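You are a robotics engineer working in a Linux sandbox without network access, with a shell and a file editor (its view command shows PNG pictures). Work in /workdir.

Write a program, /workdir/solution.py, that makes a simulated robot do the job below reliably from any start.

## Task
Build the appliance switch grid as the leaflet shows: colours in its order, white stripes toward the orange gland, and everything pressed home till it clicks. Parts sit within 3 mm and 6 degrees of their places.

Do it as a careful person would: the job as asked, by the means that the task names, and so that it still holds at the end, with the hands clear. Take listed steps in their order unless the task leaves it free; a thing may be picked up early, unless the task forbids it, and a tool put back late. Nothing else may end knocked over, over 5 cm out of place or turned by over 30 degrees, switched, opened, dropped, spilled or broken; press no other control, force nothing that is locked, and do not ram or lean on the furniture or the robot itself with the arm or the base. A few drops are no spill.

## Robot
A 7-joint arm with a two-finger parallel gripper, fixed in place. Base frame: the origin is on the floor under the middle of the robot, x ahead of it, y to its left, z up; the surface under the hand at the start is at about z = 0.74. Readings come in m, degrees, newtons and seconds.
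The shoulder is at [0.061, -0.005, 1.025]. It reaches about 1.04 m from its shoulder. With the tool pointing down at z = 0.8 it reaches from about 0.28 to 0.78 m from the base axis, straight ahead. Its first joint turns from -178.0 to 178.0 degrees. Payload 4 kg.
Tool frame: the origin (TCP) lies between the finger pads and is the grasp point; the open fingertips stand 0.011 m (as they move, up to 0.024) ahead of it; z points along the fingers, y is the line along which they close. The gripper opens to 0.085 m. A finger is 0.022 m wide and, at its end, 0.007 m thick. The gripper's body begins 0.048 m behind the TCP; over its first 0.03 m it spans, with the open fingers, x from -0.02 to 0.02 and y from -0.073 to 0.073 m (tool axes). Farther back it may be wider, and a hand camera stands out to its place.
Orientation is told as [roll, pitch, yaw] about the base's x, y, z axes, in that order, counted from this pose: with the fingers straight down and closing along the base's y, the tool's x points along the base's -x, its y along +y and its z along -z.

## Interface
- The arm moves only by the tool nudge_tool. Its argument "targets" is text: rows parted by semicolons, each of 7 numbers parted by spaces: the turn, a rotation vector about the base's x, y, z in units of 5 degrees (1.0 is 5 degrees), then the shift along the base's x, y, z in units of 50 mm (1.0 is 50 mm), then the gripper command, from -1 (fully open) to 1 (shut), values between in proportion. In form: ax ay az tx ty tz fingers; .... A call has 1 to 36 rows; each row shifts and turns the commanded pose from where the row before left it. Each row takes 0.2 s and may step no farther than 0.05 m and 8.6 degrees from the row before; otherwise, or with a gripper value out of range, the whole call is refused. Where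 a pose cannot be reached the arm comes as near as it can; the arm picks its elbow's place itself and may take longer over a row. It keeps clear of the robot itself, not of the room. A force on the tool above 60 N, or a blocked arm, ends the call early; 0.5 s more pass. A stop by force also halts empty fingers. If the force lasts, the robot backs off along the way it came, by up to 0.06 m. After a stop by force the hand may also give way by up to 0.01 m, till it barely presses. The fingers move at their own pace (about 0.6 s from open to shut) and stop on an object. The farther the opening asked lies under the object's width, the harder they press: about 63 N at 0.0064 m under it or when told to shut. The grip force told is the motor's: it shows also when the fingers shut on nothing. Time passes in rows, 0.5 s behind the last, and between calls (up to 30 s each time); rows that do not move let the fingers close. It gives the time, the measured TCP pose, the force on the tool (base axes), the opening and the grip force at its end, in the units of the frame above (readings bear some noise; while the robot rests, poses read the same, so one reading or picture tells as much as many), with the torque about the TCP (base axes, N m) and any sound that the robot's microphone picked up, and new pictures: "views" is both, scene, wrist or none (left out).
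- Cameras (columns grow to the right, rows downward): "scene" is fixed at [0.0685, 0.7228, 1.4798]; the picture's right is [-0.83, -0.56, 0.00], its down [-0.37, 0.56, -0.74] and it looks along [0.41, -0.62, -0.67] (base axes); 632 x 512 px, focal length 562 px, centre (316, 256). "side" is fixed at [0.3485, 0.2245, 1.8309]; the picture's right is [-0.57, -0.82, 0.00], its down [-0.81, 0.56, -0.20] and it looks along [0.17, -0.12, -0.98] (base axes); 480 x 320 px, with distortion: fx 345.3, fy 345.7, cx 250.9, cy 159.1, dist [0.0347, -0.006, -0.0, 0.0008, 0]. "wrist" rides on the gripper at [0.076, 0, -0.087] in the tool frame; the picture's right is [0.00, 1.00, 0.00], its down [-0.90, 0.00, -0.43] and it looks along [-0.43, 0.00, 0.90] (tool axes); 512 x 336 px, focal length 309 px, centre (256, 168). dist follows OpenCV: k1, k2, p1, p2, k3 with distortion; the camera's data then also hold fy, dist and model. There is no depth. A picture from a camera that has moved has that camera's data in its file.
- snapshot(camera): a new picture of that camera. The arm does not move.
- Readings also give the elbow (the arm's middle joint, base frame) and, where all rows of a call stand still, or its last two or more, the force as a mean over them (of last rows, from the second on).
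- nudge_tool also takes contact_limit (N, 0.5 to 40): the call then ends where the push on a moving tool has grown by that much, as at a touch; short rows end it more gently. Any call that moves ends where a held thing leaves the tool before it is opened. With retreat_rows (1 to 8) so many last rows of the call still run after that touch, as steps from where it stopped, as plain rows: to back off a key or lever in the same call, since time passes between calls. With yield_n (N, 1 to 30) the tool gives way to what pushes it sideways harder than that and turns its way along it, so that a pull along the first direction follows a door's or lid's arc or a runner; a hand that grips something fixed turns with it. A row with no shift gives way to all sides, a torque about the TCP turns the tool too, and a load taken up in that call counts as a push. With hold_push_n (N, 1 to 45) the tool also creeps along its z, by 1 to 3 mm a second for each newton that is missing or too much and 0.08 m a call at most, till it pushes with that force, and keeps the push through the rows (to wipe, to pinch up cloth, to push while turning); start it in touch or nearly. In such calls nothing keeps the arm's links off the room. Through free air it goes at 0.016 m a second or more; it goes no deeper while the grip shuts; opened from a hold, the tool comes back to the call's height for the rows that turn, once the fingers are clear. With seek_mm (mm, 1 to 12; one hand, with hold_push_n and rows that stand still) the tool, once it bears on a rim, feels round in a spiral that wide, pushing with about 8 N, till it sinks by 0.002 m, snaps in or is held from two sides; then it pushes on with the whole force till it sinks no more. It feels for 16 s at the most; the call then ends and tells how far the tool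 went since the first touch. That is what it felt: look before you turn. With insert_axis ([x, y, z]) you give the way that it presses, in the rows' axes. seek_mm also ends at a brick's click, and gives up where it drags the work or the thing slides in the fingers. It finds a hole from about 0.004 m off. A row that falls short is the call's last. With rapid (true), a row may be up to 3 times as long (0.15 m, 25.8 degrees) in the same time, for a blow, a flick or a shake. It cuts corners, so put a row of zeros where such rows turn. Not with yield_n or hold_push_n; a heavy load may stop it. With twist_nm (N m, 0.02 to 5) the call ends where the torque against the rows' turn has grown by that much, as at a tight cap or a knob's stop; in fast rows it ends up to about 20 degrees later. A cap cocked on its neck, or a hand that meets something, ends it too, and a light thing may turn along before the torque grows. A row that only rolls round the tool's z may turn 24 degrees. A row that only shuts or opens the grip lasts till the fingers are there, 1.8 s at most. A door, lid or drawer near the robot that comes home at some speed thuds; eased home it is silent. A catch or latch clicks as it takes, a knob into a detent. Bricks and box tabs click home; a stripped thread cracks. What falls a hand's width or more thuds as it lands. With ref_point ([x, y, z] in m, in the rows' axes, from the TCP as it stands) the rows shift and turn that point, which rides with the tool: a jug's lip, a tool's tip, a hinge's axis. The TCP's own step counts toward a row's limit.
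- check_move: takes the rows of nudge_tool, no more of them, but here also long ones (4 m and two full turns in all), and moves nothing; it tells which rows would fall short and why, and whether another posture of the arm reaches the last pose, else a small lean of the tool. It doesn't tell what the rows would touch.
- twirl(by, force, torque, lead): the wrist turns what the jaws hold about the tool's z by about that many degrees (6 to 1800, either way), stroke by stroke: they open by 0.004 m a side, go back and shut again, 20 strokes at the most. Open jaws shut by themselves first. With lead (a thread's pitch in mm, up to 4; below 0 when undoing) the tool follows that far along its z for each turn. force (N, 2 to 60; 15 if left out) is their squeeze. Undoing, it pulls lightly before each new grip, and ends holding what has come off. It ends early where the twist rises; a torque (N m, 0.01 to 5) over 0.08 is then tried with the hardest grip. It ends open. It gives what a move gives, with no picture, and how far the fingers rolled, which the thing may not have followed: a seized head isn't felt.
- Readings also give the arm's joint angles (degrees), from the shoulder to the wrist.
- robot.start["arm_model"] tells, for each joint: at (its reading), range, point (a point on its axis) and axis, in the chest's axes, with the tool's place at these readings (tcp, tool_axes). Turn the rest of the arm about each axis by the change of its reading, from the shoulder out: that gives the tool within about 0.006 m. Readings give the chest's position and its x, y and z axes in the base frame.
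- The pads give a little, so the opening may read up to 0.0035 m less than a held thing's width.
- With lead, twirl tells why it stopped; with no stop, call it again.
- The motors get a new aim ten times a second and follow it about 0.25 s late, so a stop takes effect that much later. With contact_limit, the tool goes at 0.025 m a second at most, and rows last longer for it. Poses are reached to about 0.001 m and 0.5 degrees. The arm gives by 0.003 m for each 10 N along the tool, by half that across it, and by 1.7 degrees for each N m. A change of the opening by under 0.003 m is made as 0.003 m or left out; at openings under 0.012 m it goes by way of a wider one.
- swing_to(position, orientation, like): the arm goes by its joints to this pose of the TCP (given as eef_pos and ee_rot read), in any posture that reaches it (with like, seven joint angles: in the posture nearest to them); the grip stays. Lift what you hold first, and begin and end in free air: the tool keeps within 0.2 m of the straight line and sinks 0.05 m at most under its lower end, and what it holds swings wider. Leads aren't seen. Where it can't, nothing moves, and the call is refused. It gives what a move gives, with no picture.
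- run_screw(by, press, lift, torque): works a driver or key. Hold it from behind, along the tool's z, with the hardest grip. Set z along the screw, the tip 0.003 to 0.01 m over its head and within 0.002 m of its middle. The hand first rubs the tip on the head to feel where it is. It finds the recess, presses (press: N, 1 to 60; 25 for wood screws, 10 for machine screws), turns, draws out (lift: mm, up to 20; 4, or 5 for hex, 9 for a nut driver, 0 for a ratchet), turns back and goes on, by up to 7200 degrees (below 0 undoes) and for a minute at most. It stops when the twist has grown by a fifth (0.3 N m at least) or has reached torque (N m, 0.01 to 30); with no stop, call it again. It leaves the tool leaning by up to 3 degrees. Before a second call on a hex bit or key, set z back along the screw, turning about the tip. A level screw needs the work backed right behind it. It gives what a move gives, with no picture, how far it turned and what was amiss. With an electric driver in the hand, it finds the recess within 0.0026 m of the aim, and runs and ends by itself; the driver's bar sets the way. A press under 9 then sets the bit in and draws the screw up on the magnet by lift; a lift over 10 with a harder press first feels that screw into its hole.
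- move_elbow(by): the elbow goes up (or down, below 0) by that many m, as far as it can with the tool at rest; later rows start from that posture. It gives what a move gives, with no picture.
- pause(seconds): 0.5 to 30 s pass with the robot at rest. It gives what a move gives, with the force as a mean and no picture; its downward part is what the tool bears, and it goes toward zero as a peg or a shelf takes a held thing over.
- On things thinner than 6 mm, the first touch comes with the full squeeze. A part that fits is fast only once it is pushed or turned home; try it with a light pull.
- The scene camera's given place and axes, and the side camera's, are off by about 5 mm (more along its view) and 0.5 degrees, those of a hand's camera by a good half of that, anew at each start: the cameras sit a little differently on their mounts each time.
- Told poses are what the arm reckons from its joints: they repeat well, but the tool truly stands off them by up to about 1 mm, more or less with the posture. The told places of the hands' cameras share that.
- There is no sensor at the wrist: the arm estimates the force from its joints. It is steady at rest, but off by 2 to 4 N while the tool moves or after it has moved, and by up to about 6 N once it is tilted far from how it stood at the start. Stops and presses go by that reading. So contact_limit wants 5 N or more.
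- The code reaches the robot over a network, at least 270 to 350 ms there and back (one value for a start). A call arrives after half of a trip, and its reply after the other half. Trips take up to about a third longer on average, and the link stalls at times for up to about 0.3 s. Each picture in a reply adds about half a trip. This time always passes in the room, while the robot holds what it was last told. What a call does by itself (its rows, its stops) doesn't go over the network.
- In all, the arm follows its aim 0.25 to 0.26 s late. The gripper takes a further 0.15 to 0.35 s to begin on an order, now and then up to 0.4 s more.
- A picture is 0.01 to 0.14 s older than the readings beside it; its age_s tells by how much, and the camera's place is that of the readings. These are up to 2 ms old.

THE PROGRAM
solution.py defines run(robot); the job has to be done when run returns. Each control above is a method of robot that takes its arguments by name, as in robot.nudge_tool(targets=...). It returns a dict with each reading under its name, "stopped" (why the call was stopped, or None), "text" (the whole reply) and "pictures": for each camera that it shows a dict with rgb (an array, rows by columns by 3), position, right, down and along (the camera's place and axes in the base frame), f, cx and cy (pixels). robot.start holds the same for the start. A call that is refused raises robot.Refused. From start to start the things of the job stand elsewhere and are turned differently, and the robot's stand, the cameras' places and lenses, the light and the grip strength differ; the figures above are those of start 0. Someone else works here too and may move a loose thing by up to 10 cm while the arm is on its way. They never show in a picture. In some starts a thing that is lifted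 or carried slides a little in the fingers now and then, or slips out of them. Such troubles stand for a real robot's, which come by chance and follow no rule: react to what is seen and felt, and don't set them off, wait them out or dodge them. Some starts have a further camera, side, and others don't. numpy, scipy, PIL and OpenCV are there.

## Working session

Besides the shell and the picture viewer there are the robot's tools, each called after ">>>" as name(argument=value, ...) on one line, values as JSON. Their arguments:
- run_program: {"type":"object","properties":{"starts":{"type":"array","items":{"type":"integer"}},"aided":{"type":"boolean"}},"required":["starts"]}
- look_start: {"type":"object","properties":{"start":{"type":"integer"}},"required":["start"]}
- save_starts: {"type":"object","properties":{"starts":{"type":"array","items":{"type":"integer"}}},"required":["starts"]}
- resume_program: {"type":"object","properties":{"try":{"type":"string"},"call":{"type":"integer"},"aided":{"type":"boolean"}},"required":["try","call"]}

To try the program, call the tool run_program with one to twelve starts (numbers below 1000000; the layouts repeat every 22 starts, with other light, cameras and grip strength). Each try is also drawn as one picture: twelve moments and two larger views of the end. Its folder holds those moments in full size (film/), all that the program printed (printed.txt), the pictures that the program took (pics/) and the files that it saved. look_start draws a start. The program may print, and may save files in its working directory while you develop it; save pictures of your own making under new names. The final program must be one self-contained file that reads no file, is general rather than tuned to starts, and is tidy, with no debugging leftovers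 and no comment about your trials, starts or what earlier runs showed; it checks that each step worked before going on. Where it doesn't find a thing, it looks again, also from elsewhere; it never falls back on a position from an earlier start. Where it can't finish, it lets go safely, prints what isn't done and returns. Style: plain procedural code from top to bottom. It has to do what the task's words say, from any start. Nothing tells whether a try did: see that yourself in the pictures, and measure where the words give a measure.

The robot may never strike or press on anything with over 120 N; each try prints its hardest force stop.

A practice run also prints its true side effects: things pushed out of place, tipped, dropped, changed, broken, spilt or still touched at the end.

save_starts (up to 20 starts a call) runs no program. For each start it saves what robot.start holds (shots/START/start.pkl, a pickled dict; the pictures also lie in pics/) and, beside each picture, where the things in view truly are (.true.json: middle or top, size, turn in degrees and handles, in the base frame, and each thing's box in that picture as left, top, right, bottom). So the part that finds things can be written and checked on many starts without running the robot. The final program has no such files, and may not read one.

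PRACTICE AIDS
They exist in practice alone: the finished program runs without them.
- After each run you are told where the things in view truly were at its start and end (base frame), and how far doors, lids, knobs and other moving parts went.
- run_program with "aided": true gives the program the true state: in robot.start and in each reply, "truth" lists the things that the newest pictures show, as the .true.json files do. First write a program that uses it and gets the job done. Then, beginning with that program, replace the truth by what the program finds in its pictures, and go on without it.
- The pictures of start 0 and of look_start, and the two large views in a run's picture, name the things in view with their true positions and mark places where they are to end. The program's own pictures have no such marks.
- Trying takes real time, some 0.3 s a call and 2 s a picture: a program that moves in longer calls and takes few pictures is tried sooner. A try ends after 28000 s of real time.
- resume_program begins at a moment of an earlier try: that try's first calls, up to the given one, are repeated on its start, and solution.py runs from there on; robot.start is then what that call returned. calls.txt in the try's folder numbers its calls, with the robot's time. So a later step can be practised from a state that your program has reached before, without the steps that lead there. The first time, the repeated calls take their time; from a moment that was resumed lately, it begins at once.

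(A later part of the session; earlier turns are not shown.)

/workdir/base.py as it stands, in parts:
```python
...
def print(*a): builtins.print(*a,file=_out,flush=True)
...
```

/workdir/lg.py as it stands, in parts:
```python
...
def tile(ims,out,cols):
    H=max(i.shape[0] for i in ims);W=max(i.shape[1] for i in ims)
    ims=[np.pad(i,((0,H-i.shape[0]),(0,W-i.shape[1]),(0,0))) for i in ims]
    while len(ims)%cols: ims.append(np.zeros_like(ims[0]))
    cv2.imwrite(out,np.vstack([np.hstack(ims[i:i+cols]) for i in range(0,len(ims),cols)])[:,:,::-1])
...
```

```bash
cd /workdir && sed -n 255,340p runs/041_start21/calls.txt | awk '{printf "%s %s %s | ", $1,$2,$4} END {print ""}'; ls runs/041_start21/pics/*.png | xargs -n1 basename | tr '\n' ' '; cat lg.py
```

```text
255 634.5 snapshot | 256 637.1 nudge_tool | 257 639.1 nudge_tool | 258 641.1 nudge_tool | 259 642.4 nudge_tool | 260 644.6 nudge_tool | 261 645.1 snapshot | 262 648.2 nudge_tool | 263 650.1 nudge_tool | 264 653.2 nudge_tool | 265 655.3 nudge_tool | 266 657.4 nudge_tool | 267 659.4 nudge_tool | 268 661.6 nudge_tool | 269 663.2 nudge_tool | 270 664.8 nudge_tool | 271 666.4 nudge_tool | 272 667.0 snapshot | 273 674.3 nudge_tool | 274 676.1 nudge_tool | 275 676.7 snapshot | 276 685.5 nudge_tool | 277 688.0 move_elbow | 278 688.6 snapshot | 279 690.4 nudge_tool | 280 693.3 nudge_tool | 281 694.9 nudge_tool | 282 696.6 nudge_tool | 283 704.9 nudge_tool | 284 706.6 nudge_tool | 285 707.1 snapshot | 286 709.5 nudge_tool | 287 712.1 nudge_tool | 288 713.8 nudge_tool | 289 715.0 nudge_tool | 290 721.0 nudge_tool | 291 723.1 nudge_tool | 292 724.9 move_elbow | 293 725.5 snapshot | 294 730.5 nudge_tool | 295 731.1 snapshot | 296 732.7 nudge_tool | 297 735.4 nudge_tool | 298 737.3 nudge_tool | 299 738.8 nudge_tool | 300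 739.4 snapshot | 301 743.2 nudge_tool | 302 744.7 nudge_tool | 303 749.3 nudge_tool | 304 751.4 nudge_tool | 305 751.9 snapshot | 306 755.0 nudge_tool | 307 755.6 snapshot | 308 761.3 nudge_tool | 309 763.1 move_elbow | 310 763.7 snapshot | 311 766.8 nudge_tool | 312 769.5 nudge_tool | 313 771.1 nudge_tool | 314 772.7 nudge_tool | 315 773.2 snapshot | 316 777.3 nudge_tool | 317 779.9 nudge_tool | 318 780.5 snapshot | 319 783.5 nudge_tool | 320 785.6 nudge_tool | 321 787.6 nudge_tool | 322 789.1 nudge_tool | 323 791.3 nudge_tool | 324 791.9 snapshot | 325 795.0 nudge_tool | 326 797.0 nudge_tool | 327 799.1 nudge_tool | 328 806.9 nudge_tool | 329 809.5 nudge_tool | 330 811.7 nudge_tool | 331 813.8 nudge_tool | 332 816.0 nudge_tool | 333 817.7 nudge_tool | 334 819.4 nudge_tool | 335 821.0 nudge_tool | 336 821.7 snapshot | 337 826.2 nudge_tool | 338 828.4 nudge_tool | 339 829.0 snapshot | 340 831.2 nudge_tool | 
000_scene.png 000_side.png 000_wrist.png 004_wrist.png 008_wrist.png 013_wrist.png 015_wrist.png 018_wrist.png 020_wrist.png 023_wrist.png 025_wrist.png 028_wrist.png 031_wrist.png 033_wrist.png 037_wrist.png 040_wrist.png 042_wrist.png 046_wrist.png 050_wrist.png 053_wrist.png 056_wrist.png 060_wrist.png 071_wrist.png 075_wrist.png 078_wrist.png 087_wrist.png 098_wrist.png 101_wrist.png 105_wrist.png 113_wrist.png 125_wrist.png 129_wrist.png 133_wrist.png 140_wrist.png 148_wrist.png 150_wrist.png 156_wrist.png 162_wrist.png 173_wrist.png 176_wrist.png 179_wrist.png 189_wrist.png 191_wrist.png 193_wrist.png 200_wrist.png 207_wrist.png 211_wrist.png 221_wrist.png 223_wrist.png 225_wrist.png 232_wrist.png 239_wrist.png 241_wrist.png 247_wrist.png 251_wrist.png 263_wrist.png 266_wrist.png 270_wrist.png 277_wrist.png 285_wrist.png 288_wrist.png 293_wrist.png 297_wrist.png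 303_wrist.png 315_wrist.png 318_wrist.png 321_wrist.png 329_wrist.png 337_wrist.png 339_wrist.png 344_wrist.png 350_wrist.png 352_wrist.png 355_wrist.png 360_wrist.png 363_wrist.png 370_wrist.png 382_wrist.png 386_wrist.png 388_wrist.png 390_wrist.png 393_wrist.png 395_wrist.png 397_wrist.png 400_wrist.png 402_wrist.png 404_wrist.png 406_wrist.png 408_wrist.png 410_wrist.png 412_wrist.png 414_wrist.png 417_wrist.png 420_wrist.png 423_wrist.png 425_wrist.png 427_wrist.png 429_wrist.png 431_wrist.png 433_wrist.png 435_wrist.png 437_wrist.png 439_wrist.png 442_wrist.png 444_wrist.png 446_wrist.png 449_wrist.png 451_wrist.png 453_wrist.png 455_wrist.png 457_wrist.png 459_wrist.png 461_wrist.png 463_wrist.png 466_wrist.png 469_wrist.png 471_wrist.png 473_wrist.png 475_wrist.png 477_wrist.png 479_wrist.png 481_wrist.png 483_wrist.png 485_wrist.png 488_wrist.png 490_wrist.png 492_wrist.png 494_wrist.png 496_wrist.png 499_wrist.png 501_wrist.png 503_wrist.png 505_wrist.png 508_wrist.png 512_wrist.png 514_wrist.png 516_wrist.png 518_wrist.png 520_wrist.png 522_wrist.png 524_wrist.png 527_wrist.png 533_wrist.png 540_wrist.png 542_wrist.png 544_wrist.png 546_wrist.png 548_wrist.png 551_wrist.png 554_wrist.png 556_wrist.png 558_wrist.png 560_wrist.png 562_wrist.png 564_wrist.png 566_wrist.png 568_wrist.png 570_wrist.png 573_wrist.png 576_wrist.png 578_wrist.png 580_wrist.png 582_wrist.png 584_wrist.png 586_wrist.png 589_wrist.png 591_wrist.png 594_wrist.png 597_wrist.png 599_wrist.png 601_wrist.png 603_wrist.png 606_wrist.png 608_wrist.png 610_wrist.png 612_wrist.png 614_wrist.png 626_wrist.png 628_wrist.png 630_wrist.png 632_wrist.png 635_wrist.png 638_wrist.png 640_wrist.png 642_wrist.png 645_wrist.png 647_wrist.png 649_wrist.png 651_wrist.png 653_wrist.png 655_wrist.png 657_wrist.png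 660_wrist.png 662_wrist.png 664_wrist.png 666_wrist.png 668_wrist.png 670_wrist.png 672_wrist.png 674_wrist.png 676_wrist.png 679_wrist.png 684_wrist.png 686_wrist.png 688_wrist.png 690_wrist.png 692_wrist.png 694_wrist.png 696_wrist.png 698_wrist.png 700_wrist.png import pickle,sys,numpy as np,cv2
def rundir(run):
    import glob
    a=str(run).split('.'); return glob.glob(f'/workdir/runs/{int(a[0]):03d}_start'+(a[1] if len(a)>1 else '*'))[0]
def L(run):
    import glob
    return pickle.load(open(rundir(run)+'/log.pkl','rb'))
def show(run,idx,out='v/a.png',sc=1.5,cols=3,crop=None,rot=False,cam='wrist'):
    log=L(run) if not isinstance(run,list) else run; ims=[]
    for i in idx:
        im=log[i]['pictures'][cam]['rgb']
        if crop: im=im[crop[1]:crop[3],crop[0]:crop[2]]
        if rot: im=im[::-1,::-1]
        im=cv2.resize(np.ascontiguousarray(im),None,fx=sc,fy=sc,interpolation=cv2.INTER_CUBIC)
        cv2.putText(im,f"{i} {log[i]['tag']}",(4,16),0,0.55,(255,255,0),1); ims.append(im)
    tile(ims,out,cols)
def tile(ims,out,cols):
    H=max(i.shape[0] for i in ims);W=max(i.shape[1] for i in ims)
    ims=[np.pad(i,((0,H-i.shape[0]),(0,W-i.shape[1]),(0,0))) for i in ims]
    while len(ims)%cols: ims.append(np.zeros_like(ims[0]))
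    cv2.imwrite(out,np.vstack([np.hstack(ims[i:i+cols]) for i in range(0,len(ims),cols)])[:,:,::-1])
def tags(run): return [(i,r['tag']) for i,r in enumerate(L(run)) if r.get('pictures')]
```

```bash
cd /workdir && cat src/p2.py
```

```text
# ---------------------------------------------------------------- the arm's reach

def read_arm(start):
    model = start["arm_model"]
    points = np.array(model["point"])
    chest = pose(np.array(start["chest axes"]).T, start["chest position"])
    S.shoulder = apply(chest, [points[0, 0], points[0, 1], points[1, 2]])
    S.upper_arm, S.forearm = norm(points[3] - points[1]), norm(points[5] - points[3])
    S.wrist_length = norm(model["tcp"] - points[5])
    S.joint_range = np.array(model["range"], float)
    S.joint_range[4] = -130, 130  # stay on one side of the wrist's straight position
    S.joint_range[5, 0] = 5


def joints_for(T):
    """Joint angles that reach T with the elbow up, and the degrees to spare at the tightest joint."""
    wrist = T[:3, 3] - S.wrist_length * T[:3, 2] - S.shoulder
    a, b, c = S.upper_arm, S.forearm, norm(wrist)
    bend = np.arccos(np.clip((c * c - a * a - b * b) / (2 * a * b), -1, 1))
    lean = np.arctan2(norm(wrist[:2]), wrist[2]) - np.arctan2(b * np.sin(bend), a + b * np.cos(bend))
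    q1, q2, q4 = heading(wrist), np.degrees(lean), np.degrees(bend)
    R = (turn(Z, q1) @ turn(Y, q2 + q4)).T @ T[:3, :3]
    q = np.array([q1, q2, 0, q4, -heading(R[:, 2]), angle(R[:, 2], Z), heading([R[2, 0], R[2, 1]])])
    spare = np.minimum(q - S.joint_range[:, 0], S.joint_range[:, 1] - q)
    spare[3] = min(spare[3], q4 - 14)
    return q, spare.min()


def pose_at(q):
    upper = turn(Z, q[0]) @ turn(Y, q[1])
    fore = upper @ turn(Z, -q[2]) @ turn(Y, q[3])
    R = fore @ turn(Z, -q[4]) @ turn(Y, q[5]) @ turn(Z, 180 - q[6])
    return pose(R, S.shoulder + S.upper_arm * upper[:, 2] + S.forearm * fore[:, 2] + S.wrist_length * R[:, 2])


def spare_reach(*poses):
    return min(joints_for(T)[1] for T in poses)


# ---------------------------------------------------------------- room around the hand

def hand_points(gap):
    """Points on the hand at this opening, each with the room that it needs around it."""
    key = round(gap / MM / 2)
    if key not in S.hand_cache:
        gap = key * 2 * MM
        groups = [(finger_pads(gap), 4, 0), (finger_links(gap)[::2], 6, 0), (finger_links(gap)[1::2], 10, 3),
                  (hand_body(), 16, 8)]
        clouds = [(make_shape(solids, spacing).points, room) for solids, spacing, room in groups]
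        S.hand_cache[key] = (np.vstack([c for c, _ in clouds]),
                             np.concatenate([np.full(len(c), room * MM) for c, room in clouds]))
    return S.hand_cache[key]


def room_around(points, needed, things):
    room = np.full(len(points), 0.1)
    for thing in things:
        shape = S.shapes[thing.kind]
        local = apply(inv(thing.T), points)
        near = norm(local - shape.middle, axis=1) < shape.radius + 0.04
        if near.any():
            room[near] = np.minimum(room[near], distance_to(shape, local[near]))
    return (room - needed).min()


def hand_room(H, gap, things, load=None):
    """The room between the hand at H (with its load) and the things, and its height over the bench."""
    points, needed = hand_points(gap)
    if load is not None:
        extra = apply(load.held, S.shapes[load.kind].points[::4])
        points, needed = np.vstack([points, extra]), np.r_[needed, np.zeros(len(extra))]
    points = apply(H, points)
    return room_around(points, needed, things), (points[:, 2] - needed).min() - S.bench


def others(*left_out):
    return [t for t in S.things if t is not S.load and not any(t is other for other in left_out)]


# ---------------------------------------------------------------- moving

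def told_pose():
    R = Rotation.from_euler("xyz", S.reply["ee_rot"], degrees=True).as_matrix()
    return pose(R @ TOOL_DOWN, S.reply["eef_pos"])


def hand():
    """Where the middle between the fingers is, in the frame of the camera's pictures."""
    return moved(told_pose(), S.bias) @ S.hand_offset


def force():
    return np.array(S.reply.get("mean force") or S.reply["wrist_force"])


def line(A, B, step=0.045):
    shift, spin = B[:3, 3] - A[:3, 3], turn_between(A, B)
    count = int(max(norm(shift) / step, norm(spin) / 7.5)) + 1
    return [moved(A, shift * k / count, spin * k / count) for k in range(1, count + 1)]


def send(steps, **options):
    """Move the commanded pose by these (turn, shift) steps."""
    rows = [" ".join(f"{v:.5f}" for v in (*spin / 5, *shift / 0.05, S.fingers)) for spin, shift in steps]
    S.reply = S.robot.nudge_tool(targets=";".join(rows), **options)
    S.clicks += "heard: snap" in S.reply["text"]
    if S.load is not None and (opening() < 0.002 or "left the tool" in S.reply["text"]):
        S.aim = hand()
        raise Dropped


def nudge(poses, **options):
    """Send the hand through the poses. Tells whether it got to the last one."""
    if S.load is not None:
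        S.load.trail.append([T[:3, 3] for T in [S.aim] + poses])
    send([(turn_between(A, B), (B - A)[:3, 3]) for A, B in zip([S.aim] + poses, poses)], **options)
    last, now = poses[-1], hand()
    arrived = not S.reply["stopped"] and norm((now - last)[:3, 3]) < 0.004 and norm(turn_between(last, now)) < 2
    S.aim = last if arrived else now
    return arrived


def follow(waypoints, step=0.045, **options):
    poses = [T for A, B in zip([S.aim] + waypoints, waypoints) for T in line(A, B, step)]
    return all(nudge(poses[k:k + 36], **options) for k in range(0, len(poses), 36))


def finger_command(gap):
    return float(np.clip(1 - 2 * gap / FULL_OPENING, -1, 1))


def set_opening(gap):
    S.fingers = finger_command(gap)
    nudge([S.aim])


def opening():
    return S.reply["finger_gap"]


def over_box(T, margin):
    return np.abs((inv(S.box.T) @ T)[:2, 3]).max() < 0.095 + margin


def pulled_in(T, radius):
    out = (T[:3, 3] - S.shoulder) * (1, 1, 0)
    return moved(T, -out * max(0, 1 - radius / norm(out)))


def upright(H):
    """The nearest pose with the fingers straight down."""
    return moved(H, spin=Rotation.align_vectors([-Z], [H[:3, 2]])[0].as_rotvec(degrees=True))


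def ways(start, goal):
    """Lists of waypoints from the start to the goal. With a load, the hand is best turned while upright."""
    if S.load is not None:
        for radius in (2, 0.56, 0.44, 0.36):
            out, back = upright(pulled_in(start, radius)), upright(pulled_in(goal, radius))
            way = [start, *line(start, out), back, *line(back, goal)]
            if spare_reach(*way[1:-1]) > -2:
                yield way, 0.02 * (radius < 1)
    yield [start, goal], 0
    for radius in (0.56, 0.44, 0.36):
        out, back = pulled_in(start, radius), pulled_in(goal, radius)
        for bends in ([out], [back], [out, back]):
            if spare_reach(*bends) > 0:
                yield [start, *bends, goal], 0.02 * len(bends)


def route(goal):
    """Waypoints to the goal along which the hand and its load stay clear, or None.

    A load is carried around the box, and with the fingers side by side rather than one over the other.
    """
    start, things = S.aim, others()
    shun_box = S.load is not None and not over_box(start, 0) and not over_box(goal, 0)
    best = 0.6, None
    for way, cost in ways(start, goal):
        qs = [joints_for(T)[0] for T in way]
        qs[0][6] = S.reply["joint angles"][6] + wrapped(qs[0][6] - S.reply["joint angles"][6])
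        path = [start]
        for qa, qb, B in zip(qs, qs[1:], way[1:]):
            count = int(np.abs((qb - qa) * (2, 2, 0, 2, 1, 1, 1)).max() / 7) + 1
            path += [pose_at(qa + (qb - qa) * k / count) for k in range(1, count)] + [B]
        if S.load is not None:
            cost += 0.3 * (max(abs(T[2, 1]) for T in path) - abs(start[2, 1]))
            cost += 0.12 * (shun_box and any(over_box(T, 0.01) for T in path))
        if cost > best[0]:
            continue
        heights = []
        for T in path:
            for rise in np.arange(0, 0.3, 0.01):
                room, height = hand_room(moved(T, rise * Z), opening(), things, S.load)
                if room > 0.015 and height > 0.044:
                    break
            heights.append(T[2, 3] + rise)
        rises = [max(heights[max(0, k - 1):k + 2]) - T[2, 3] for k, T in enumerate(path)]
        path = [moved(T, rise * Z) for T, rise in zip(path, rises)]
        cost += max(rises) + (max(rises) > 0.28) + any(joints_for(T)[0][3] < 8 for T in path)
        if cost < best[0]:
            best = cost, path + [goal]
        if cost < 0.11:
            break
    return best[1]


def raise_elbow():
    """The elbow drifts sideways as the hand turns; bring it back up."""
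    before = 180
    while 25 < abs(S.reply["joint angles"][2]) < before - 3 and wrist_bend() > 0:
        before = abs(S.reply["joint angles"][2])
        with contextlib.suppress(S.robot.Refused):
            S.reply = S.robot.move_elbow(by=0.2)


def wrist_bend():
    return S.reply["joint angles"][5]


def unwind():
    """Rise into free air and swing back to the plain posture, arm first and wrist last, a little at a time."""
    follow([moved(S.aim, 0.08 * Z), moved(S.aim, 0.2 * Z)])
    now = S.reply["joint angles"]
    plain = [heading(S.aim[:3, 3] - S.shoulder), 15, 0, 85, 0, 40, 0]
    for q in [*np.linspace(now, plain[:4] + now[4:], 4)[1:], *np.linspace(plain[:4] + now[4:], plain, 6)[1:]]:
        T = pose_at(q)
        if min(hand_room(T, opening(), others(), S.load)) < 0.04:
            break
        angles = Rotation.from_matrix(T[:3, :3] @ TOOL_DOWN).as_euler("xyz", degrees=True)
        with contextlib.suppress(S.robot.Refused):
            S.reply = S.robot.swing_to(position=T[:3, 3].tolist(), orientation=angles.tolist(), like=q.tolist())
    S.aim = hand()
    dbg("unwound", now, S.reply["joint angles"])


def travel(goal):
    """Go to the goal through free air. Tells whether the hand got there."""
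    for attempt in range(4):
        if wrist_bend() < 0 or spare_reach(S.aim) < -5 or attempt == 3:
            unwind()
        path = route(goal)
        if path is None:
            return False
        if follow(path) and (wrist_bend() > -20 or attempt > 0):
            return True
        raise_elbow()
    return False
```

```bash
cd /workdir && python3 -c "
import cv2,numpy as np,glob
from lg import tile
pics=sorted(glob.glob('runs/041_start21/pics/*_wrist.png'))[1:]
snaps=[l.split()[0] for l in open('runs/041_start21/calls.txt') if 'snapshot' in l]
m={p.split('/')[-1][:3]:s for p,s in zip(pics,snaps)}
print(len(pics),len(snaps))
ims=[]
for n in ['350','352','355','360','363','370','382','386','388']:
    im=cv2.imread(f'runs/041_start21/pics/{n}_wrist.png')[:,:,::-1].copy()
    cv2.putText(im,n+' call '+m[n],(4,16),0,0.55,(255,255,0),1); ims.append(im)
tile(ims,'v/a.png',3)
"
```

```text
208 208
```

View /workdir/v/a.png

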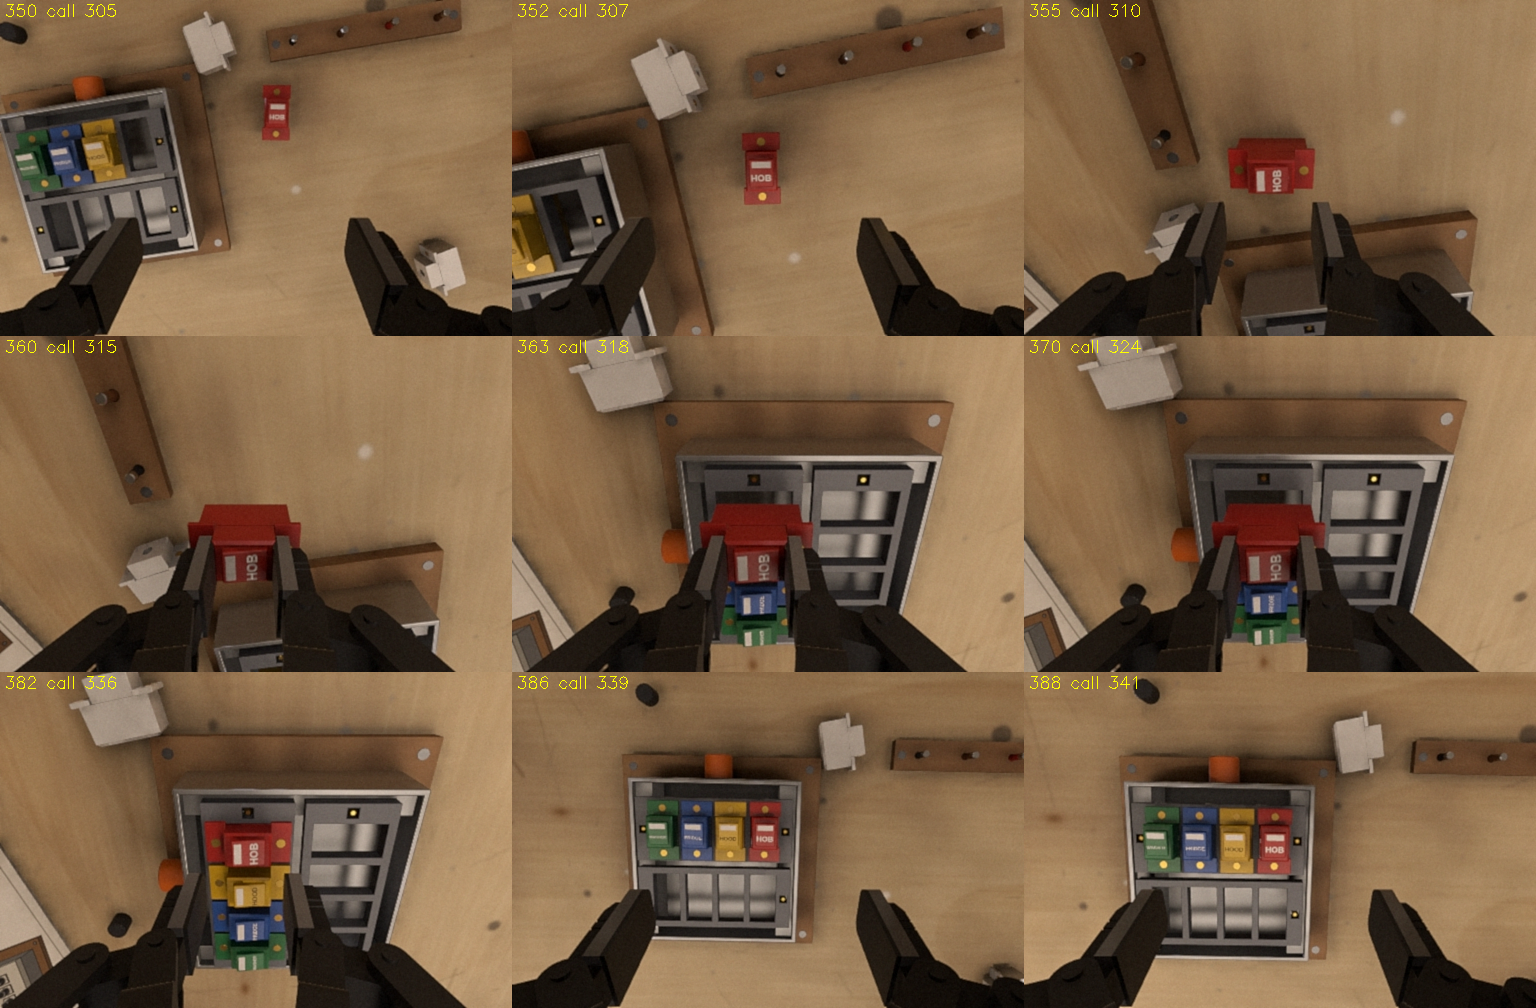

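```bash
cd /workdir && cat src/p3.py
```

```text
# ---------------------------------------------------------------- pictures

def camera_place(picture):
    R = Rotation.from_matrix(np.c_[picture["right"], picture["down"], picture["along"]]).as_matrix()
    return pose(R, picture["position"])


def make_view(picture, gap):
    view = SimpleNamespace(told=camera_place(picture), rgb=picture["rgb"].astype("f4"), gap=gap, f=picture["f"],
                           centre=np.array([picture["cx"], picture["cy"]]) - 0.5)
    place_view(view)
    return view


def place_view(view):
    """Set the camera's and the hand's pose, and mark the pixels that the fingers cover."""
    view.T = view.told @ S.camera_fix
    view.hand = view.told @ inv(S.mount) @ S.hand_offset
    pads, links = ([solid * MM for solid in part(view.gap)] for part in (finger_pads, finger_links))
    view.fingers = grown(silhouette(view, pads, view.hand), 1) | grown(silhouette(view, links, view.hand), 4)
    view.colours = None


def learn_mount(picture):
    """From all pictures so far: the camera's told place on the hand, and the bias of the hand's readings."""
    R = camera_place(picture)[:3, :3] @ S.mount[:3, :3].T
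    S.sightings.append(np.c_[R, np.eye(3), np.subtract(picture["position"], S.reply["eef_pos"])])
    rows = np.vstack(S.sightings + [0.25 * np.eye(3, 7, 3)])
    S.mount[:3, 3], S.bias = np.linalg.lstsq(rows[:, :6], rows[:, 6], rcond=None)[0].reshape(2, 3)


def take_view():
    """A picture from the hand at rest in free air. Later moves count from the pose that it shows."""
    picture = S.robot.snapshot(camera="wrist")["pictures"]["wrist"]
    learn_mount(picture)
    view = make_view(picture, opening())
    S.aim = view.hand
    return view


def project(view, points):
    Q = (points - view.T[:3, 3]) @ view.T[:3, :3]
    return Q[..., :2] / np.maximum(Q[..., 2:], 0.005) * view.f + view.centre


def on_level(view, pixels, z):
    x = (np.asarray(pixels) - view.centre) / view.f
    rays = np.concatenate([x, np.ones_like(x[..., :1])], axis=-1) @ view.T[:3, :3].T
    return view.T[:3, 3] + rays * (z - view.T[2, 3]) / np.minimum(rays[..., 2:], -0.01)


def sample(image, pixels):
    return cv2.remap(image, pixels.astype("f4"), None, cv2.INTER_LINEAR, borderMode=cv2.BORDER_REPLICATE)


def fill(size, polygons):
    mask = np.zeros(size, "u1")
    for polygon in polygons:
        cv2.fillConvexPoly(mask, cv2.convexHull((polygon * 16).astype("i4")), 1, cv2.LINE_8, 4)
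    return mask


def silhouette(view, solids, T):
    return fill(view.rgb.shape[:2], [project(view, apply(T, solid)) for solid in solids])


def grown(mask, pixels):
    return cv2.dilate(mask, cv2.getStructuringElement(cv2.MORPH_ELLIPSE, (2 * pixels + 1,) * 2))


def middle(thing):
    return apply(thing.T, S.shapes[thing.kind].middle)


def range_of(view, thing):
    return norm(middle(thing) - view.T[:3, 3])


def in_picture(view, points, border=3):
    pixels, (height, width) = project(view, points), view.fingers.shape
    inside = (pixels > border).all(1) & (pixels < (width - 1 - border, height - 1 - border)).all(1)
    return inside & (sample(view.fingers, pixels[None])[0] == 0)


# ---------------------------------------------------------------- colours, measured against the bench's wood

def ramp(x, zero, one):
    return np.clip((x - zero) / (one - zero), 0, 1)


def tints(rgb):
    """Redness, blueness and lightness, as logarithms."""
    logs = np.log(rgb + 4)
    return np.stack([logs[..., 0] - logs[..., 1], logs[..., 2] - logs[..., 1], logs[..., 1]], axis=-1)


def colours(view):
    """For each colour's name, how surely each pixel has it."""
    if view.colours is None:
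        tint = tints(cv2.GaussianBlur(view.rgb, (0, 0), 0.7)) - S.wood
        wood = (np.abs(tint) < (0.07, 0.09, 0.9)).all(2) & (view.fingers == 0)
        if wood.mean() > 0.1:
            tint -= np.median(tint[wood], axis=0)
        u, v, light = tint.transpose(2, 0, 1)
        weight = cv2.blur(cv2.blur(wood.astype("f4"), (61, 61)), (61, 61))
        light = light - cv2.blur(cv2.blur((wood * light).astype("f4"), (61, 61)), (61, 61)) / (weight + 0.01)
        c = dict(green=ramp(-u - v, 0.1, 0.3) * ramp(-u, 0.12, 0.25),
                 blue=ramp(v - u, 0.56, 0.72) * ramp(v, 0.15, 0.3), red=ramp(u, 0.3, 0.5) * ramp(v, -0.6, -0.4),
                 yellow=ramp(-v, 0.25, 0.4) * ramp(u, 0.45, 0.3) * ramp(u, -0.25, -0.1),
                 orange=ramp(u, 0.3, 0.5) * ramp(-v, 0.35, 0.55))
        plain = 1 - np.max(list(c.values()), axis=0)
        c["black"] = plain * np.maximum(ramp(light, -0.6, -0.9), ramp(v, 0.06, 0.14) * ramp(light, -0.15, -0.35))
        c["white"] = plain * ramp(v, 0.04, 0.11) * ramp(light, -1.0, -0.7)
        c["grey"] = plain * np.maximum(ramp(v, 0.06, 0.14), c["black"]) * ramp(light, 0.2, 0.0)
        c["brown"] = plain * ramp(u - v, 0.06, 0.16) * ramp(light, -0.15, -0.35)
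        c["mixed"] = np.max([c["white"], c["black"], c["brown"], c["orange"]], axis=0)
        c["wood"] = plain - np.max([c["white"], c["black"], c["brown"]], axis=0)
        view.colours, view.light = {name: value.astype("f4") for name, value in c.items()}, light
        places = on_level(view, np.dstack(np.meshgrid(*map(np.arange, light.shape[::-1]))), S.bench + 0.01)
        depth = (places - view.T[:3, 3]) @ view.T[:3, 2]
        view.pixel_area = (depth / view.f) ** 2 * (norm(places - S.shoulder, axis=2) < 1.2)
    return view.colours


def rack_top(view):
    """The pixels that show the plain top of the fuse rack."""
    top = silhouette(view, [block((-78, 78), (-12.5, 12.5), (9.5,)) * MM], S.rack.T)
    holes = silhouette(view, [lathe((4.5, 9.5), at=(x, 0)) * MM for x in SLOTS], S.rack.T)
    return (top > holes) & ~covered(view, [t for t in S.things if t.kind == "fuse" and t.fixed], 0.001)


def likeness(view, kind, colour):
    """How surely each pixel may show such a part. A fuse, with its metal ends, is whatever is not wood."""
    if kind != "fuse":
        return colours(view)[colour]
    odd, top = 1 - colours(view)["wood"], rack_top(view)
    if top.any():
        tint = tints(cv2.GaussianBlur(view.rgb, (0, 0), 0.7))[top]
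        odd[top] = ramp(norm((tint - np.median(tint, axis=0)) * (2.5, 2.5, 1), axis=1), 0.2, 0.4)
    return odd


# ---------------------------------------------------------------- fitting a shape's edges

def blocked(shape, eye, points):
    """Which of the points the shape hides from the eye; all in the shape's frame."""
    height = shape.planes[:, :3] @ eye + shape.planes[:, 3] + 0.04 * MM
    slope = (points - eye) @ shape.planes[:, :3].T
    slope[np.abs(slope) < 1e-12] = 1e-12
    crossing = -height / slope
    enters = np.maximum.reduceat(np.where(slope < 0, crossing, 0), shape.first, axis=1)
    leaves = np.minimum.reduceat(np.where(slope > 0, crossing, 1), shape.first, axis=1)
    return (enters < leaves).any(axis=1)


def hidden_by(things, eye, points):
    hidden = np.zeros(len(points), bool)
    rays = (points - eye) / norm(points - eye, axis=1, keepdims=True)
    for thing in things:
        shape, back = S.shapes[thing.kind], inv(thing.T)
        near = norm(np.cross(rays, middle(thing) - eye), axis=1) < shape.radius
        if near.any():
            hidden[near] |= blocked(shape, apply(back, eye), apply(back, points[near]))
    return hidden


def outline(view, shape, T, around):
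    """Points on the shape's edges that show in the view, and the edges' directions."""
    eye = apply(inv(T), view.T[:3, 3])
    one, two = (((eye - shape.points) * n).sum(1) > 0 for n in (shape.n1, shape.n2))
    k = np.flatnonzero(np.where(shape.sharp, one | two, one ^ two) & in_picture(view, apply(T, shape.points)))
    k = k[~blocked(shape, eye, shape.points[k])]
    k = k[~hidden_by(around, view.T[:3, 3], apply(T, shape.points[k]))]
    return apply(T, shape.points[k]), shape.along[k] @ T[:3, :3].T


def match_edges(view, points, along, reach):
    """Look across each edge point for the picture's edge.

    Gives the offset in pixels, a weight, and how the offset changes per metre that the point moves.
    """
    pixels = project(view, points)
    tangent = project(view, points + 0.1 * MM * along) - pixels
    tangent /= norm(tangent, axis=1, keepdims=True) + 1e-12
    normal = tangent[:, ::-1] * (-1, 1)
    steps = np.arange(-reach - 1, reach + 1.01, 0.5)
    across = pixels[:, None] + steps[:, None] * normal[:, None]
    profile = sum(sample(view.rgb, across + side * tangent[:, None]) for side in (-1, 0, 1)) / 3
    contrast = norm(profile[:, 2:] - profile[:, :-2], axis=2) / (profile[:, 1:-1].mean(2) + 40) * 100
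    before, at, after = contrast[:, :-2], contrast[:, 1:-1], contrast[:, 2:]
    merit = (at >= before) * (at > after) * np.sqrt(at) * np.exp(-(steps[2:-2] / reach) ** 2)
    best = np.arange(len(points)), merit.argmax(1)
    bend = np.minimum(before[best] - 2 * at[best] + after[best], -1e-6)
    offset = steps[2:-2][best[1]] + np.clip(0.25 * (before[best] - after[best]) / bend, -0.25, 0.25)
    depth = (points - view.T[:3, 3]) @ view.T[:3, 2]
    slope = np.c_[normal * view.f, -(normal * (pixels - view.centre)).sum(1)] / depth[:, None] @ view.T[:3, :3].T
    return offset, ramp(at[best], 1.5, 7.5) * (merit[best] > 0), slope


def motion_rows(slope, levers, axes=np.eye(3)):
    """Change of the offsets per millimetre along, and per degree about, the axes."""
    return np.c_[slope @ axes * MM, np.cross(levers, slope) @ axes * np.radians(1)]


def robust_step(rows, offset, weight, reach, spread, so_far):
    """One least-squares step that plays down stray edges and keeps within the spread allowed."""
    step, free = np.zeros(len(spread)), np.asarray(spread) > 0
    A, prior = rows[:, free], 1 / np.asarray(spread, float)[free] ** 2
    for scale in (reach / 1.5, reach / 3, reach / 4):
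        w = weight / (1 + ((offset - rows @ step) / scale) ** 2)
        step[free] = np.linalg.solve(A.T * w @ A + np.diag(prior), A.T @ (w * offset) - prior * so_far[free])
    return step


def fit(shape, T, views, around=(), spread=(10, 10, 0, 0, 0, 20), reaches=(4, 3, 2, 1.5), axes=np.eye(3)):
    """Move the shape onto its edges in the views. Gives its pose and the share of its edges found."""
    so_far, support = np.zeros(6), 0
    for reach in reaches:
        pivot, found = apply(T, shape.middle), []
        for view in views:
            points, along = outline(view, shape, T, around)
            if len(points) > 4:
                found.append((points, *match_edges(view, points, along, reach)))
        if not found:
            return T, 0
        points, offset, weight, slope = (np.concatenate(column) for column in zip(*found))
        rows = motion_rows(slope, points - pivot, axes)
        step = robust_step(rows, offset, weight, reach, spread, so_far)
        so_far += step
        R = turn(axes @ step[3:])
        T = pose(R, pivot - R @ pivot + axes @ step[:3] * MM) @ T
        support = (weight * np.exp(-(offset - rows @ step) ** 2)).mean()
    return T, support


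# ---------------------------------------------------------------- finding things on the bench

SWITCH_COLOURS = ("green", "blue", "yellow", "red")
KIT = [("plate", "white", 1), ("frame", "grey", 2), *[("switch", colour, 1) for colour in SWITCH_COLOURS],
       ("holder", "white", 4), ("cap", "black", 4)]
BENCH_GRID = np.mgrid[0:1.2:0.02, -1:1:0.02, 0:1][..., 0].transpose(1, 2, 0)


def resting(kind, R, height=0.0):
    """The pose of a thing that rests, turned by R, with its middle over the origin."""
    shape = S.shapes[kind]
    return pose(R, -R @ shape.middle * (1, 1, 0) + (S.bench + height - (shape.corners @ R[2]).min()) * Z)


def resting_poses(kind):
    """The ways in which a kind can rest: (pose over the bench, headings that differ, handicap)."""
    module = [(turn(Y, -85), 0, 360, 0), (np.eye(3), 0, 180, 0), (turn(X, 180), 0, 180, 0.1),
              (turn(X, 80), 0, 360, 0.1)]
    rests = dict(switch=module, holder=module, leaflet=[(turn(X, 60), 0, 360, 0)],
                 plate=[(np.eye(3), 0.0248, 180, 0), (np.eye(3), 0, 180, 0.05)],
                 cap=[(np.eye(3), 0, 1, 0), (turn(X, 90), 0, 180, 0.05)],
                 fuse=[(turn(X, 90), 0, 180, 0), (np.eye(3), 0, 1, 0.05)]).get(kind, [(np.eye(3), 0, 180, 0)])
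    return [(resting(kind, R, height), period, handicap) for R, height, period, handicap in rests]


def slide_outline(view, evidence, shape, poses):
    """Slide the shape's silhouette, at each pose, over the evidence. Gives (score, pose) for each."""
    centre = apply(poses[0], shape.middle)
    pixel = project(view, centre)
    scale = min(1.5, 30 * norm(centre - view.T[:3, 3]) / (view.f * shape.radius))
    smooth = cv2.GaussianBlur(evidence, (0, 0), 0.4 / scale)
    window = cv2.warpAffine(smooth, np.c_[scale * np.eye(2), 60 - scale * pixel], (121, 121))
    results = []
    for T in poses:
        inner = fill((81, 81), [(project(view, apply(T, solid)) - pixel) * scale + 40 for solid in shape.solids])
        ring = grown(inner, 3) - inner
        template = (inner / max(inner.sum(), 1) - ring / max(ring.sum(), 1)).astype("f4") / 2
        _, score, _, at = cv2.minMaxLoc(cv2.matchTemplate(window, template, cv2.TM_CCORR))
        results.append((score, moved(T, on_level(view, pixel + np.subtract(at, 20) / scale, centre[2]) - centre)))
    return results


def agreement(view, thing, unknown):
    """Shares of the thing's silhouette that show and that have its colour, and of its rim that have not."""
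    shape, colour = S.shapes[thing.kind], likeness(view, thing.kind, thing.colour)
    inner = silhouette(view, shape.solids, thing.T)
    ring = grown(inner, max(2, int(0.1 * shape.radius * view.f / range_of(view, thing)))) > inner
    inside, ring = (inner > 0) & ~unknown, ring & ~unknown
    if inside.sum() < 10 or ring.sum() < 10:
        return 0, 0, 0
    whole = in_picture(view, apply(thing.T, shape.points), 0).mean()
    return min(whole, inside.sum() / inner.sum()), colour[inside].mean(), 1 - colour[ring].mean()


def covered(view, things, margin=0.0):
    """The pixels that the fingers or these things take up."""
    mask = view.fingers.copy()
    for thing in things:
        shape = S.shapes[thing.kind]
        if in_picture(view, apply(thing.T, shape.points), -20).any():
            slack = margin * (3 if thing.kind in ("leaflet", "foot") else 1) * view.f / range_of(view, thing)
            solids = [shape.corners] if thing.kind == "plate" else shape.solids  # its windows can pass for parts
            mask |= grown(silhouette(view, solids, thing.T), int(min(slack, 12)))
    return mask > 0


def recognise(view, kind, colour, pixel, unknown, around):
    """The pose of a thing of this kind near the pixel that best explains the picture."""
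    shape = S.shapes[kind]
    evidence = (2 * likeness(view, kind, colour) - 1) * ~unknown
    guesses = []
    for rest, period, handicap in resting_poses(kind):
        height = apply(rest, shape.middle)[2]
        place = on_level(view, pixel, height)
        for step in (30, 10, 5) if shape.radius > 0.06 else (30, 10):
            poses = [pose(turn(Z, yaw), place * (1, 1, 0)) @ rest for yaw in range(0, period, step)]
            results = slide_outline(view, evidence, shape, poses)
            scores = np.array([score for score, _ in results])
            place = apply(results[scores.argmax()][1], shape.middle)
            if scores.max() < 0.2:
                break
        peaks = np.flatnonzero((scores >= np.roll(scores, 1)) & (scores >= np.roll(scores, -1)))
        guesses += [(scores[k] - handicap, handicap, results[k][1]) for k in peaks]
    guesses.sort(key=lambda guess: -guess[0])
    best = None
    for score, handicap, T in guesses[:5]:
        if score > max(0.25, guesses[0][0] - 0.15):
            thing = SimpleNamespace(kind=kind, colour=colour, fixed=False, tumbled=False)
            blur = max(4, round(0.06 * shape.radius * view.f / norm(T[:3, 3] - view.T[:3, 3])))
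            thing.T, thing.support = fit(shape, T, [view], around, reaches=(blur, blur, blur // 2 + 1, 2, 1.5))
            thing.shown, thing.filled, thing.framed = agreement(view, thing, unknown)
            thing.merit = thing.filled + thing.framed - 1 + thing.support - handicap
            thing.range = range_of(view, thing) / max(thing.shown, 0.1) ** 2
            if best is None or thing.merit > best.merit:
                best = thing
    return best


def on_bench(view, thing, unknown):
    """Whether the thing is within reach and has wood around it."""
    inner = silhouette(view, S.shapes[thing.kind].solids, thing.T)
    ring = (grown(inner, 14) > grown(inner, 4)) & ~unknown
    return norm(middle(thing) - S.shoulder) < 1.2 and ring.any() and colours(view)["wood"][ring].mean() > 0.4


def believable(view, thing, unknown):
    shown = 0.15 if thing.kind == "leaflet" else 0.6
    merit = dict(cap=1.4, holder=1.35, fuse=1.25).get(thing.kind, 1.05)
    if thing.kind == "fuse":
        return thing.shown > shown and thing.merit > merit and on_bench(view, thing, unknown)
    if thing.shown < shown or thing.filled < 0.6 or thing.merit < merit or not on_bench(view, thing, unknown):
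        return False
    light = view.light[(silhouette(view, S.shapes[thing.kind].solids, thing.T) > 0) & ~unknown]
    if thing.kind == "cap":
        return np.percentile(light, 15) < -0.45
    return thing.kind not in ("holder", "plate") or np.percentile(light, 80) > -0.15


def spot(view, kind, colour, known):
    """Things of a kind and colour that show in the view, besides the known ones."""
    shape, found = S.shapes[kind], []
    unknown = covered(view, known, 0.002)
    left = (likeness(view, kind, colour) > 0.5) & ~unknown
    least_area = 0.35 * np.sort(np.ptp(shape.corners, axis=0))[1] * shape.radius
    for _ in range(10):
        count, labels, _, centres = cv2.connectedComponentsWithStats(left.astype("u1"))
        areas = np.bincount(labels.ravel(), (left * view.pixel_area).ravel(), count)
        areas[areas > 16 * shape.radius ** 2] = 0
        k = areas.argmax()
        if areas[k] < least_area:
            break
        thing = recognise(view, kind, colour, centres[k], unknown, known + found)
        if thing and believable(view, thing, unknown):
            found.append(thing)
            unknown |= covered(view, [thing], 0.002)
            left &= ~unknown
        else:
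            left &= labels != k
    return found


@functools.cache
def twins(kind):
    """The turns after which a kind's shape is the same."""
    turns = [pose(turn(Z, yaw)) for yaw in range(0, 360, 15 if kind in ROUND else 180)]
    if kind == "fuse":
        turns += [pose(turn(X, 180), 2 * S.shapes[kind].middle) @ T for T in turns]
    return turns


def twin_nearest(kind, T, other):
    return min((T @ twin for twin in twins(kind)), key=lambda twin: norm(turn_between(twin, other)))


def is_known(thing):
    return any(thing is other for other in S.things)


def forget(thing):
    S.things = [other for other in S.things if other is not thing]


def take_in(view, wanted=None, spared=None):
    """Bring what is known of the loose parts up to date with the view."""
    if S.load is not None:
        S.load.T = view.hand @ S.load.held
    for kind, colour, _ in KIT:
        doubtful = {}
        for thing in others(spared):
            if (thing.kind, thing.colour) == (kind, colour) and not thing.fixed and not thing.tumbled:
                shown, filled, _ = agreement(view, thing, covered(view, [t for t in S.things if t is not thing]))
                closer = range_of(view, thing) < 0.7 * thing.range * shown ** 2
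                if shown > 0.5 and (closer or filled < 0.65 or thing is wanted):
                    doubtful[id(thing)] = thing, filled
        for new in spot(view, kind, colour, [t for t in S.things if id(t) not in doubtful]):
            new.view = view
            same = [t for t in others(spared) if (t.kind, t.colour) == (kind, colour) and not t.fixed
                    and norm(middle(t) - middle(new)) < 0.008 + 0.5 * S.shapes[kind].radius]
            if same:
                new.T = twin_nearest(kind, new.T, same[0].T)
                vars(same[0]).update(vars(new))
                doubtful.pop(id(same[0]), None)
            else:
                S.things.append(new)
        for thing, filled in doubtful.values():
            if filled < 0.45 or thing is wanted:
                forget(thing)
    for plate in [t for t in others() if t.kind == "plate" and not t.fixed]:
        for thing in others(plate, spared):  # bits of the white plate can pass for holders
            if thing.kind == "holder" and not thing.fixed and np.abs(apply(inv(plate.T), middle(thing))).max() < 0.075:
                forget(thing)
    wood = sample(colours(view)["wood"], project(view, BENCH_GRID + S.bench * Z)) > 0.5
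    S.bare |= wood & in_picture(view, (BENCH_GRID + S.bench * Z).reshape(-1, 3)).reshape(wood.shape)
```

```bash
cd /workdir && cat dv.py && cat src/dev.py && cat mk.py && cat runs/041_start21/pics/382_wrist.json
```

```text
# offline helpers on top of the real sources
from lg import rundir
import sys,glob,time,pickle; sys.path.insert(0,'/workdir')
from lg import L,tile,show,tags
for f in sorted(glob.glob('/workdir/src/p[0-9].py')): exec(compile(open(f).read(),f,'exec'))
np.set_printoptions(precision=4,suppress=True,linewidth=200)
def init(start):
    S.reply=start; S.hand_offset=np.eye(4); S.camera_fix=np.eye(4); S.hand_cache={}; S.things=[]; S.load=None; S.bench=.74; S.bias=np.zeros(3)
    if not hasattr(S,"shapes"): S.shapes=make_shapes(); S.holds=make_holds()
    read_arm(start); S.mount=inv(told_pose())@camera_place(start['pictures']['wrist'])
def LV(log,i): return make_view(log[i]['pictures']['wrist'],log[i]['finger_gap'])
def draw(view,things,sc=2,crop=None,label=True,fing=False):
    im=cv2.resize(view.rgb.astype('u1'),None,fx=sc,fy=sc,interpolation=cv2.INTER_CUBIC); allp=[]
    if fing:
        cs,_=cv2.findContours(cv2.resize(view.fingers,None,fx=sc,fy=sc,interpolation=0),0,1); cv2.drawContours(im,cs,-1,(255,0,255),1)
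    for t in things:
        P,_=outline(view,S.shapes[t.kind],t.T,[o for o in things if o is not t])
        if not len(P): continue
        uv=(project(view,P)+.5)*sc-.5; allp.append(uv)
        for p in uv: cv2.circle(im,tuple((p*16).round().astype(int).tolist()),8,(0,255,255),-1,cv2.LINE_AA,4)
        if label and hasattr(t,'merit'): cv2.putText(im,f'{t.kind[:2]}{t.merit:.2f}',tuple(uv.min(0).astype(int).tolist()),0,.4,(0,0,255),1)
    if crop and allp:
        p=allp[0]; lo=np.maximum(p.min(0)-crop*sc,0).astype(int); hi=(p.max(0)+crop*sc).astype(int); im=im[lo[1]:hi[1],lo[0]:hi[0]]
    return im
def cmap(view):
    c=colours(view); im=np.zeros(view.rgb.shape,'f4')+(120,100,70)
    for n,col in dict(brown=(90,40,0),white=(255,255,255),black=(0,0,0),green=(0,200,0),blue=(0,0,255),red=(255,0,0),yellow=(255,255,0),orange=(255,128,0)).items():
        a=c[n][...,None]; im=im*(1-a)+a*np.array(col)
    return im.astype('u1')
dbg=print
def restore(run,n=None):
    d=rundir(run); log=L(run); init(log[0])
    fs=sorted(glob.glob(d+'/state_*.pkl')); base=0
    if 'RESUME = (' in open(d+'/solution.py').read(): base=int(fs[0][-8:-4])
    f=[f for f in fs if n is None or int(f[-8:-4])<=n][-1]
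    vars(S).update(pickle.load(open(f,'rb'))); [vars(t).setdefault('tumbled', False) for t in S.things]
    return [None]*base+log
def NS(kind,T,colour='white'): return SimpleNamespace(kind=kind,T=T,colour=colour)


# ======== development wrapper (not part of the final file)
import pickle as _pickle, time as _time, builtins as _b
_out = open('out.txt', 'w')
LOG = []
def dbg(*a): _b.print(f'[{len(LOG)-1+_base}]', *a, file=_out, flush=True)
print = dbg
np.set_printoptions(precision=2, suppress=True, linewidth=220)
_known = ('stops so far','clock','eef_pos','ee_rot','wrist_force','mean force','ft_torque','finger_gap','finger_force','joint angles','elbow','chest position','chest axes',"joints allow a turn about the tool's z of")
class _Spy:
    def __init__(self, robot):
        self.robot, self.start, self.Refused = robot, robot.start, robot.Refused
        if INJECT and isinstance(INJECT[0], dict):
            rng = np.random.default_rng(int(abs(sum(robot.start['eef_pos'])) * 1e4)); chance = INJECT.pop(0)
            for k, kind in enumerate(['frame'] * 2 + ['switch'] * 4 + ['holder'] * 4 + ['fuse'] * 4 + ['cap'] * 4 + ['plate']):
                if rng.random() < chance.get(kind, 0): INJECT.append((k + 1, 'travel', round(rng.uniform(0.05, 0.55), 2)))
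            _b.print('[0] inject', INJECT, file=_out)
        _pickle.dump(robot.start, open('first.pkl', 'wb')); LOG.append(dict(robot.start, tag='start')); self.calls = open('moves.txt', 'w'); self.spent = 0
    def __getattr__(self, name):
        def call(**kw):
            import sys
            f = sys._getframe(1); tag = []
            while f and f.f_code.co_name not in ('run', '_run', 'install'): tag.append(f.f_code.co_name); f = f.f_back
            if name == 'nudge_tool' and INJECT and S.load is not None and _count[0] >= INJECT[0][0] and INJECT[0][1] in '<'.join(tag):
                if INJECT[0][2] >= 1: INJECT[0] = (*INJECT[0][:2], INJECT[0][2] - 1)
                else:
                    spec = INJECT.pop(0); rows = kw['targets'].split(';'); rows = rows[:int(len(rows) * spec[2])]
                    if rows: self.robot.nudge_tool(targets=';'.join(rows))
                    self.robot.nudge_tool(targets=';'.join([f'{spec[3] if len(spec) > 3 else "0 0 0 0 0 0"} {finger_command(opening() + 0.005):.3f}'] * 4)); kw = dict(targets='0 0 0 0 0 0 1')
                    LOG.extend([dict({k: v for k, v in LOG[-1].items() if k != 'pictures'}, tag='inject')] * (1 + bool(rows)))
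            t = _time.time(); r = getattr(self.robot, name)(**kw); self.spent += _time.time() - t
            full = dict({k: v for k, v in LOG[-1].items() if k not in ('pictures', 'state')}, **r); full['tag'] = '<'.join(x for x in tag if x not in ('nudge', 'follow', '<genexpr>'))
            LOG.append(full)
            extra = [l[:70] for l in r.get('text', '').split('\n') if l.split(':')[0] not in _known]
            opts = {k: (np.round(v, 2).tolist() if isinstance(v, list) else v) for k, v in kw.items() if k not in ('targets', 'camera', 'position', 'orientation', 'like')}
            _b.print(len(LOG) - 1 + _base, full['tag'][:50], opts or '', full['clock'], full['eef_pos'], full['ee_rot'], 'F', full.get('mean force') if 'mean force' in r else full['wrist_force'], 'g', full['finger_gap'], full['finger_force'], 'q', [int(a) for a in full['joint angles']], extra or '', file=self.calls, flush=True)
            return r
        return call
def _dump():
    import copy
    keep = {k: v for k, v in vars(S).items() if k not in ('robot', 'reply', 'shapes', 'holds', 'hand_cache')}
    views = [(t, vars(t).pop('view')) for t in S.things if hasattr(t, 'view')]
    holds = [(t, vars(t).pop('hold')) for t in S.things if hasattr(t, 'hold')]
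    _pickle.dump(keep, open(f'state_{len(LOG) - 1 + _base:04d}.pkl', 'wb'))
    for t, v in views: t.view = v
    for t, v in holds: t.hold = v
_install, _survey, _list, _set_up, _base = install, survey, list_places, set_up, 0
_count = [0]
def install(place):
    _count[0] += 1; _dump(); dbg('=====', 21 - len(S.places), place.kind, place.colour, 'clock', S.reply['clock']); _install(place)
def survey():
    order = _survey()
    dbg(order, 'fix', S.camera_fix[:3,3]*1000, turn_between(np.eye(4), S.camera_fix), 'hand', S.hand_offset[:3,3]*1000, 'mount', S.mount[:3,3]*1000, 'bias', S.bias*1000, 'box', S.box.T[:3, 3], round(heading(S.box.T[:3, 0]), 2))
    dbg(' '.join(f"{t.kind[:2]}-{t.colour[:2]}({middle(t)[0]:.3f},{middle(t)[1]:.3f},{angle(t.T[:3,2],Z):.0f},{getattr(t,'merit',0):.1f})" for t in S.things))
    return order
if RESUME:
    _state = _pickle.loads(__import__('base64').b64decode(RESUME[1])); _base = RESUME[0]
    def set_up(robot):
        robot.start.update({k: v for k, v in _pickle.loads(__import__('base64').b64decode(RESUME[2])).items() if k not in robot.start or k == 'pictures'})
        _set_up(robot); vars(S).update(_state); S.aim = hand(); [vars(t).setdefault('tumbled', False) for t in S.things + S.places]
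    survey = lambda: None
    list_places = lambda order: _state['places'][:STOP]
_run = run
def run(robot):
    t = _time.time(); spy = _Spy(robot)
    try: _run(spy)
    except Exception:
        import traceback; dbg(traceback.format_exc()); raise
    finally:
        dbg('real time', round(_time.time() - t), 'in calls', round(spy.spent), 'pictures', sum(bool(r.get('pictures')) for r in LOG))
        _pickle.dump(LOG, open('log.pkl', 'wb'))
# python3 mk.py [run call] : build solution.py (dev), optionally for resuming
from lg import rundir
import sys,glob,base64,pickle,os
src=''.join(open(f).read() for f in sorted(glob.glob('/workdir/src/p[0-9].py')))
if os.environ.get('TEST'): src+='\n'+open(os.environ['TEST']).read()
res='None'
if len(sys.argv)>2:
    d=rundir(sys.argv[1]); n=int(sys.argv[2]); s=int(d.split('start')[1])
    l0=pickle.load(open(d+'/first.pkl' if os.path.exists(d+'/first.pkl') else f'/workdir/shots/{s}/start.pkl','rb'))
    extra={'arm_model':l0['arm_model'],'pictures':{'wrist':{k:v for k,v in l0['pictures']['wrist'].items() if k!='rgb'}}}
    res=repr((n,base64.b64encode(open(f'{d}/state_{n:04d}.pkl','rb').read()).decode(),base64.b64encode(pickle.dumps(extra)).decode()))
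open('/workdir/solution.py','w').write(src+'\nRESUME = '+res+'\nINJECT = '+os.environ.get('INJ','[]')+'\nSTOP = '+os.environ.get('STOP','99')+'\n'+open('/workdir/src/dev.py').read())
{"position": [0.5984, -0.073, 0.9525], "right": [-1.0, 0.0043, -0.0091], "down": [-0.0005, 0.8858, 0.464], "along": [0.0101, 0.464, -0.8858], "f": 308.6, "cx": 256.0, "cy": 168.0, "age_s": 0.049}
```

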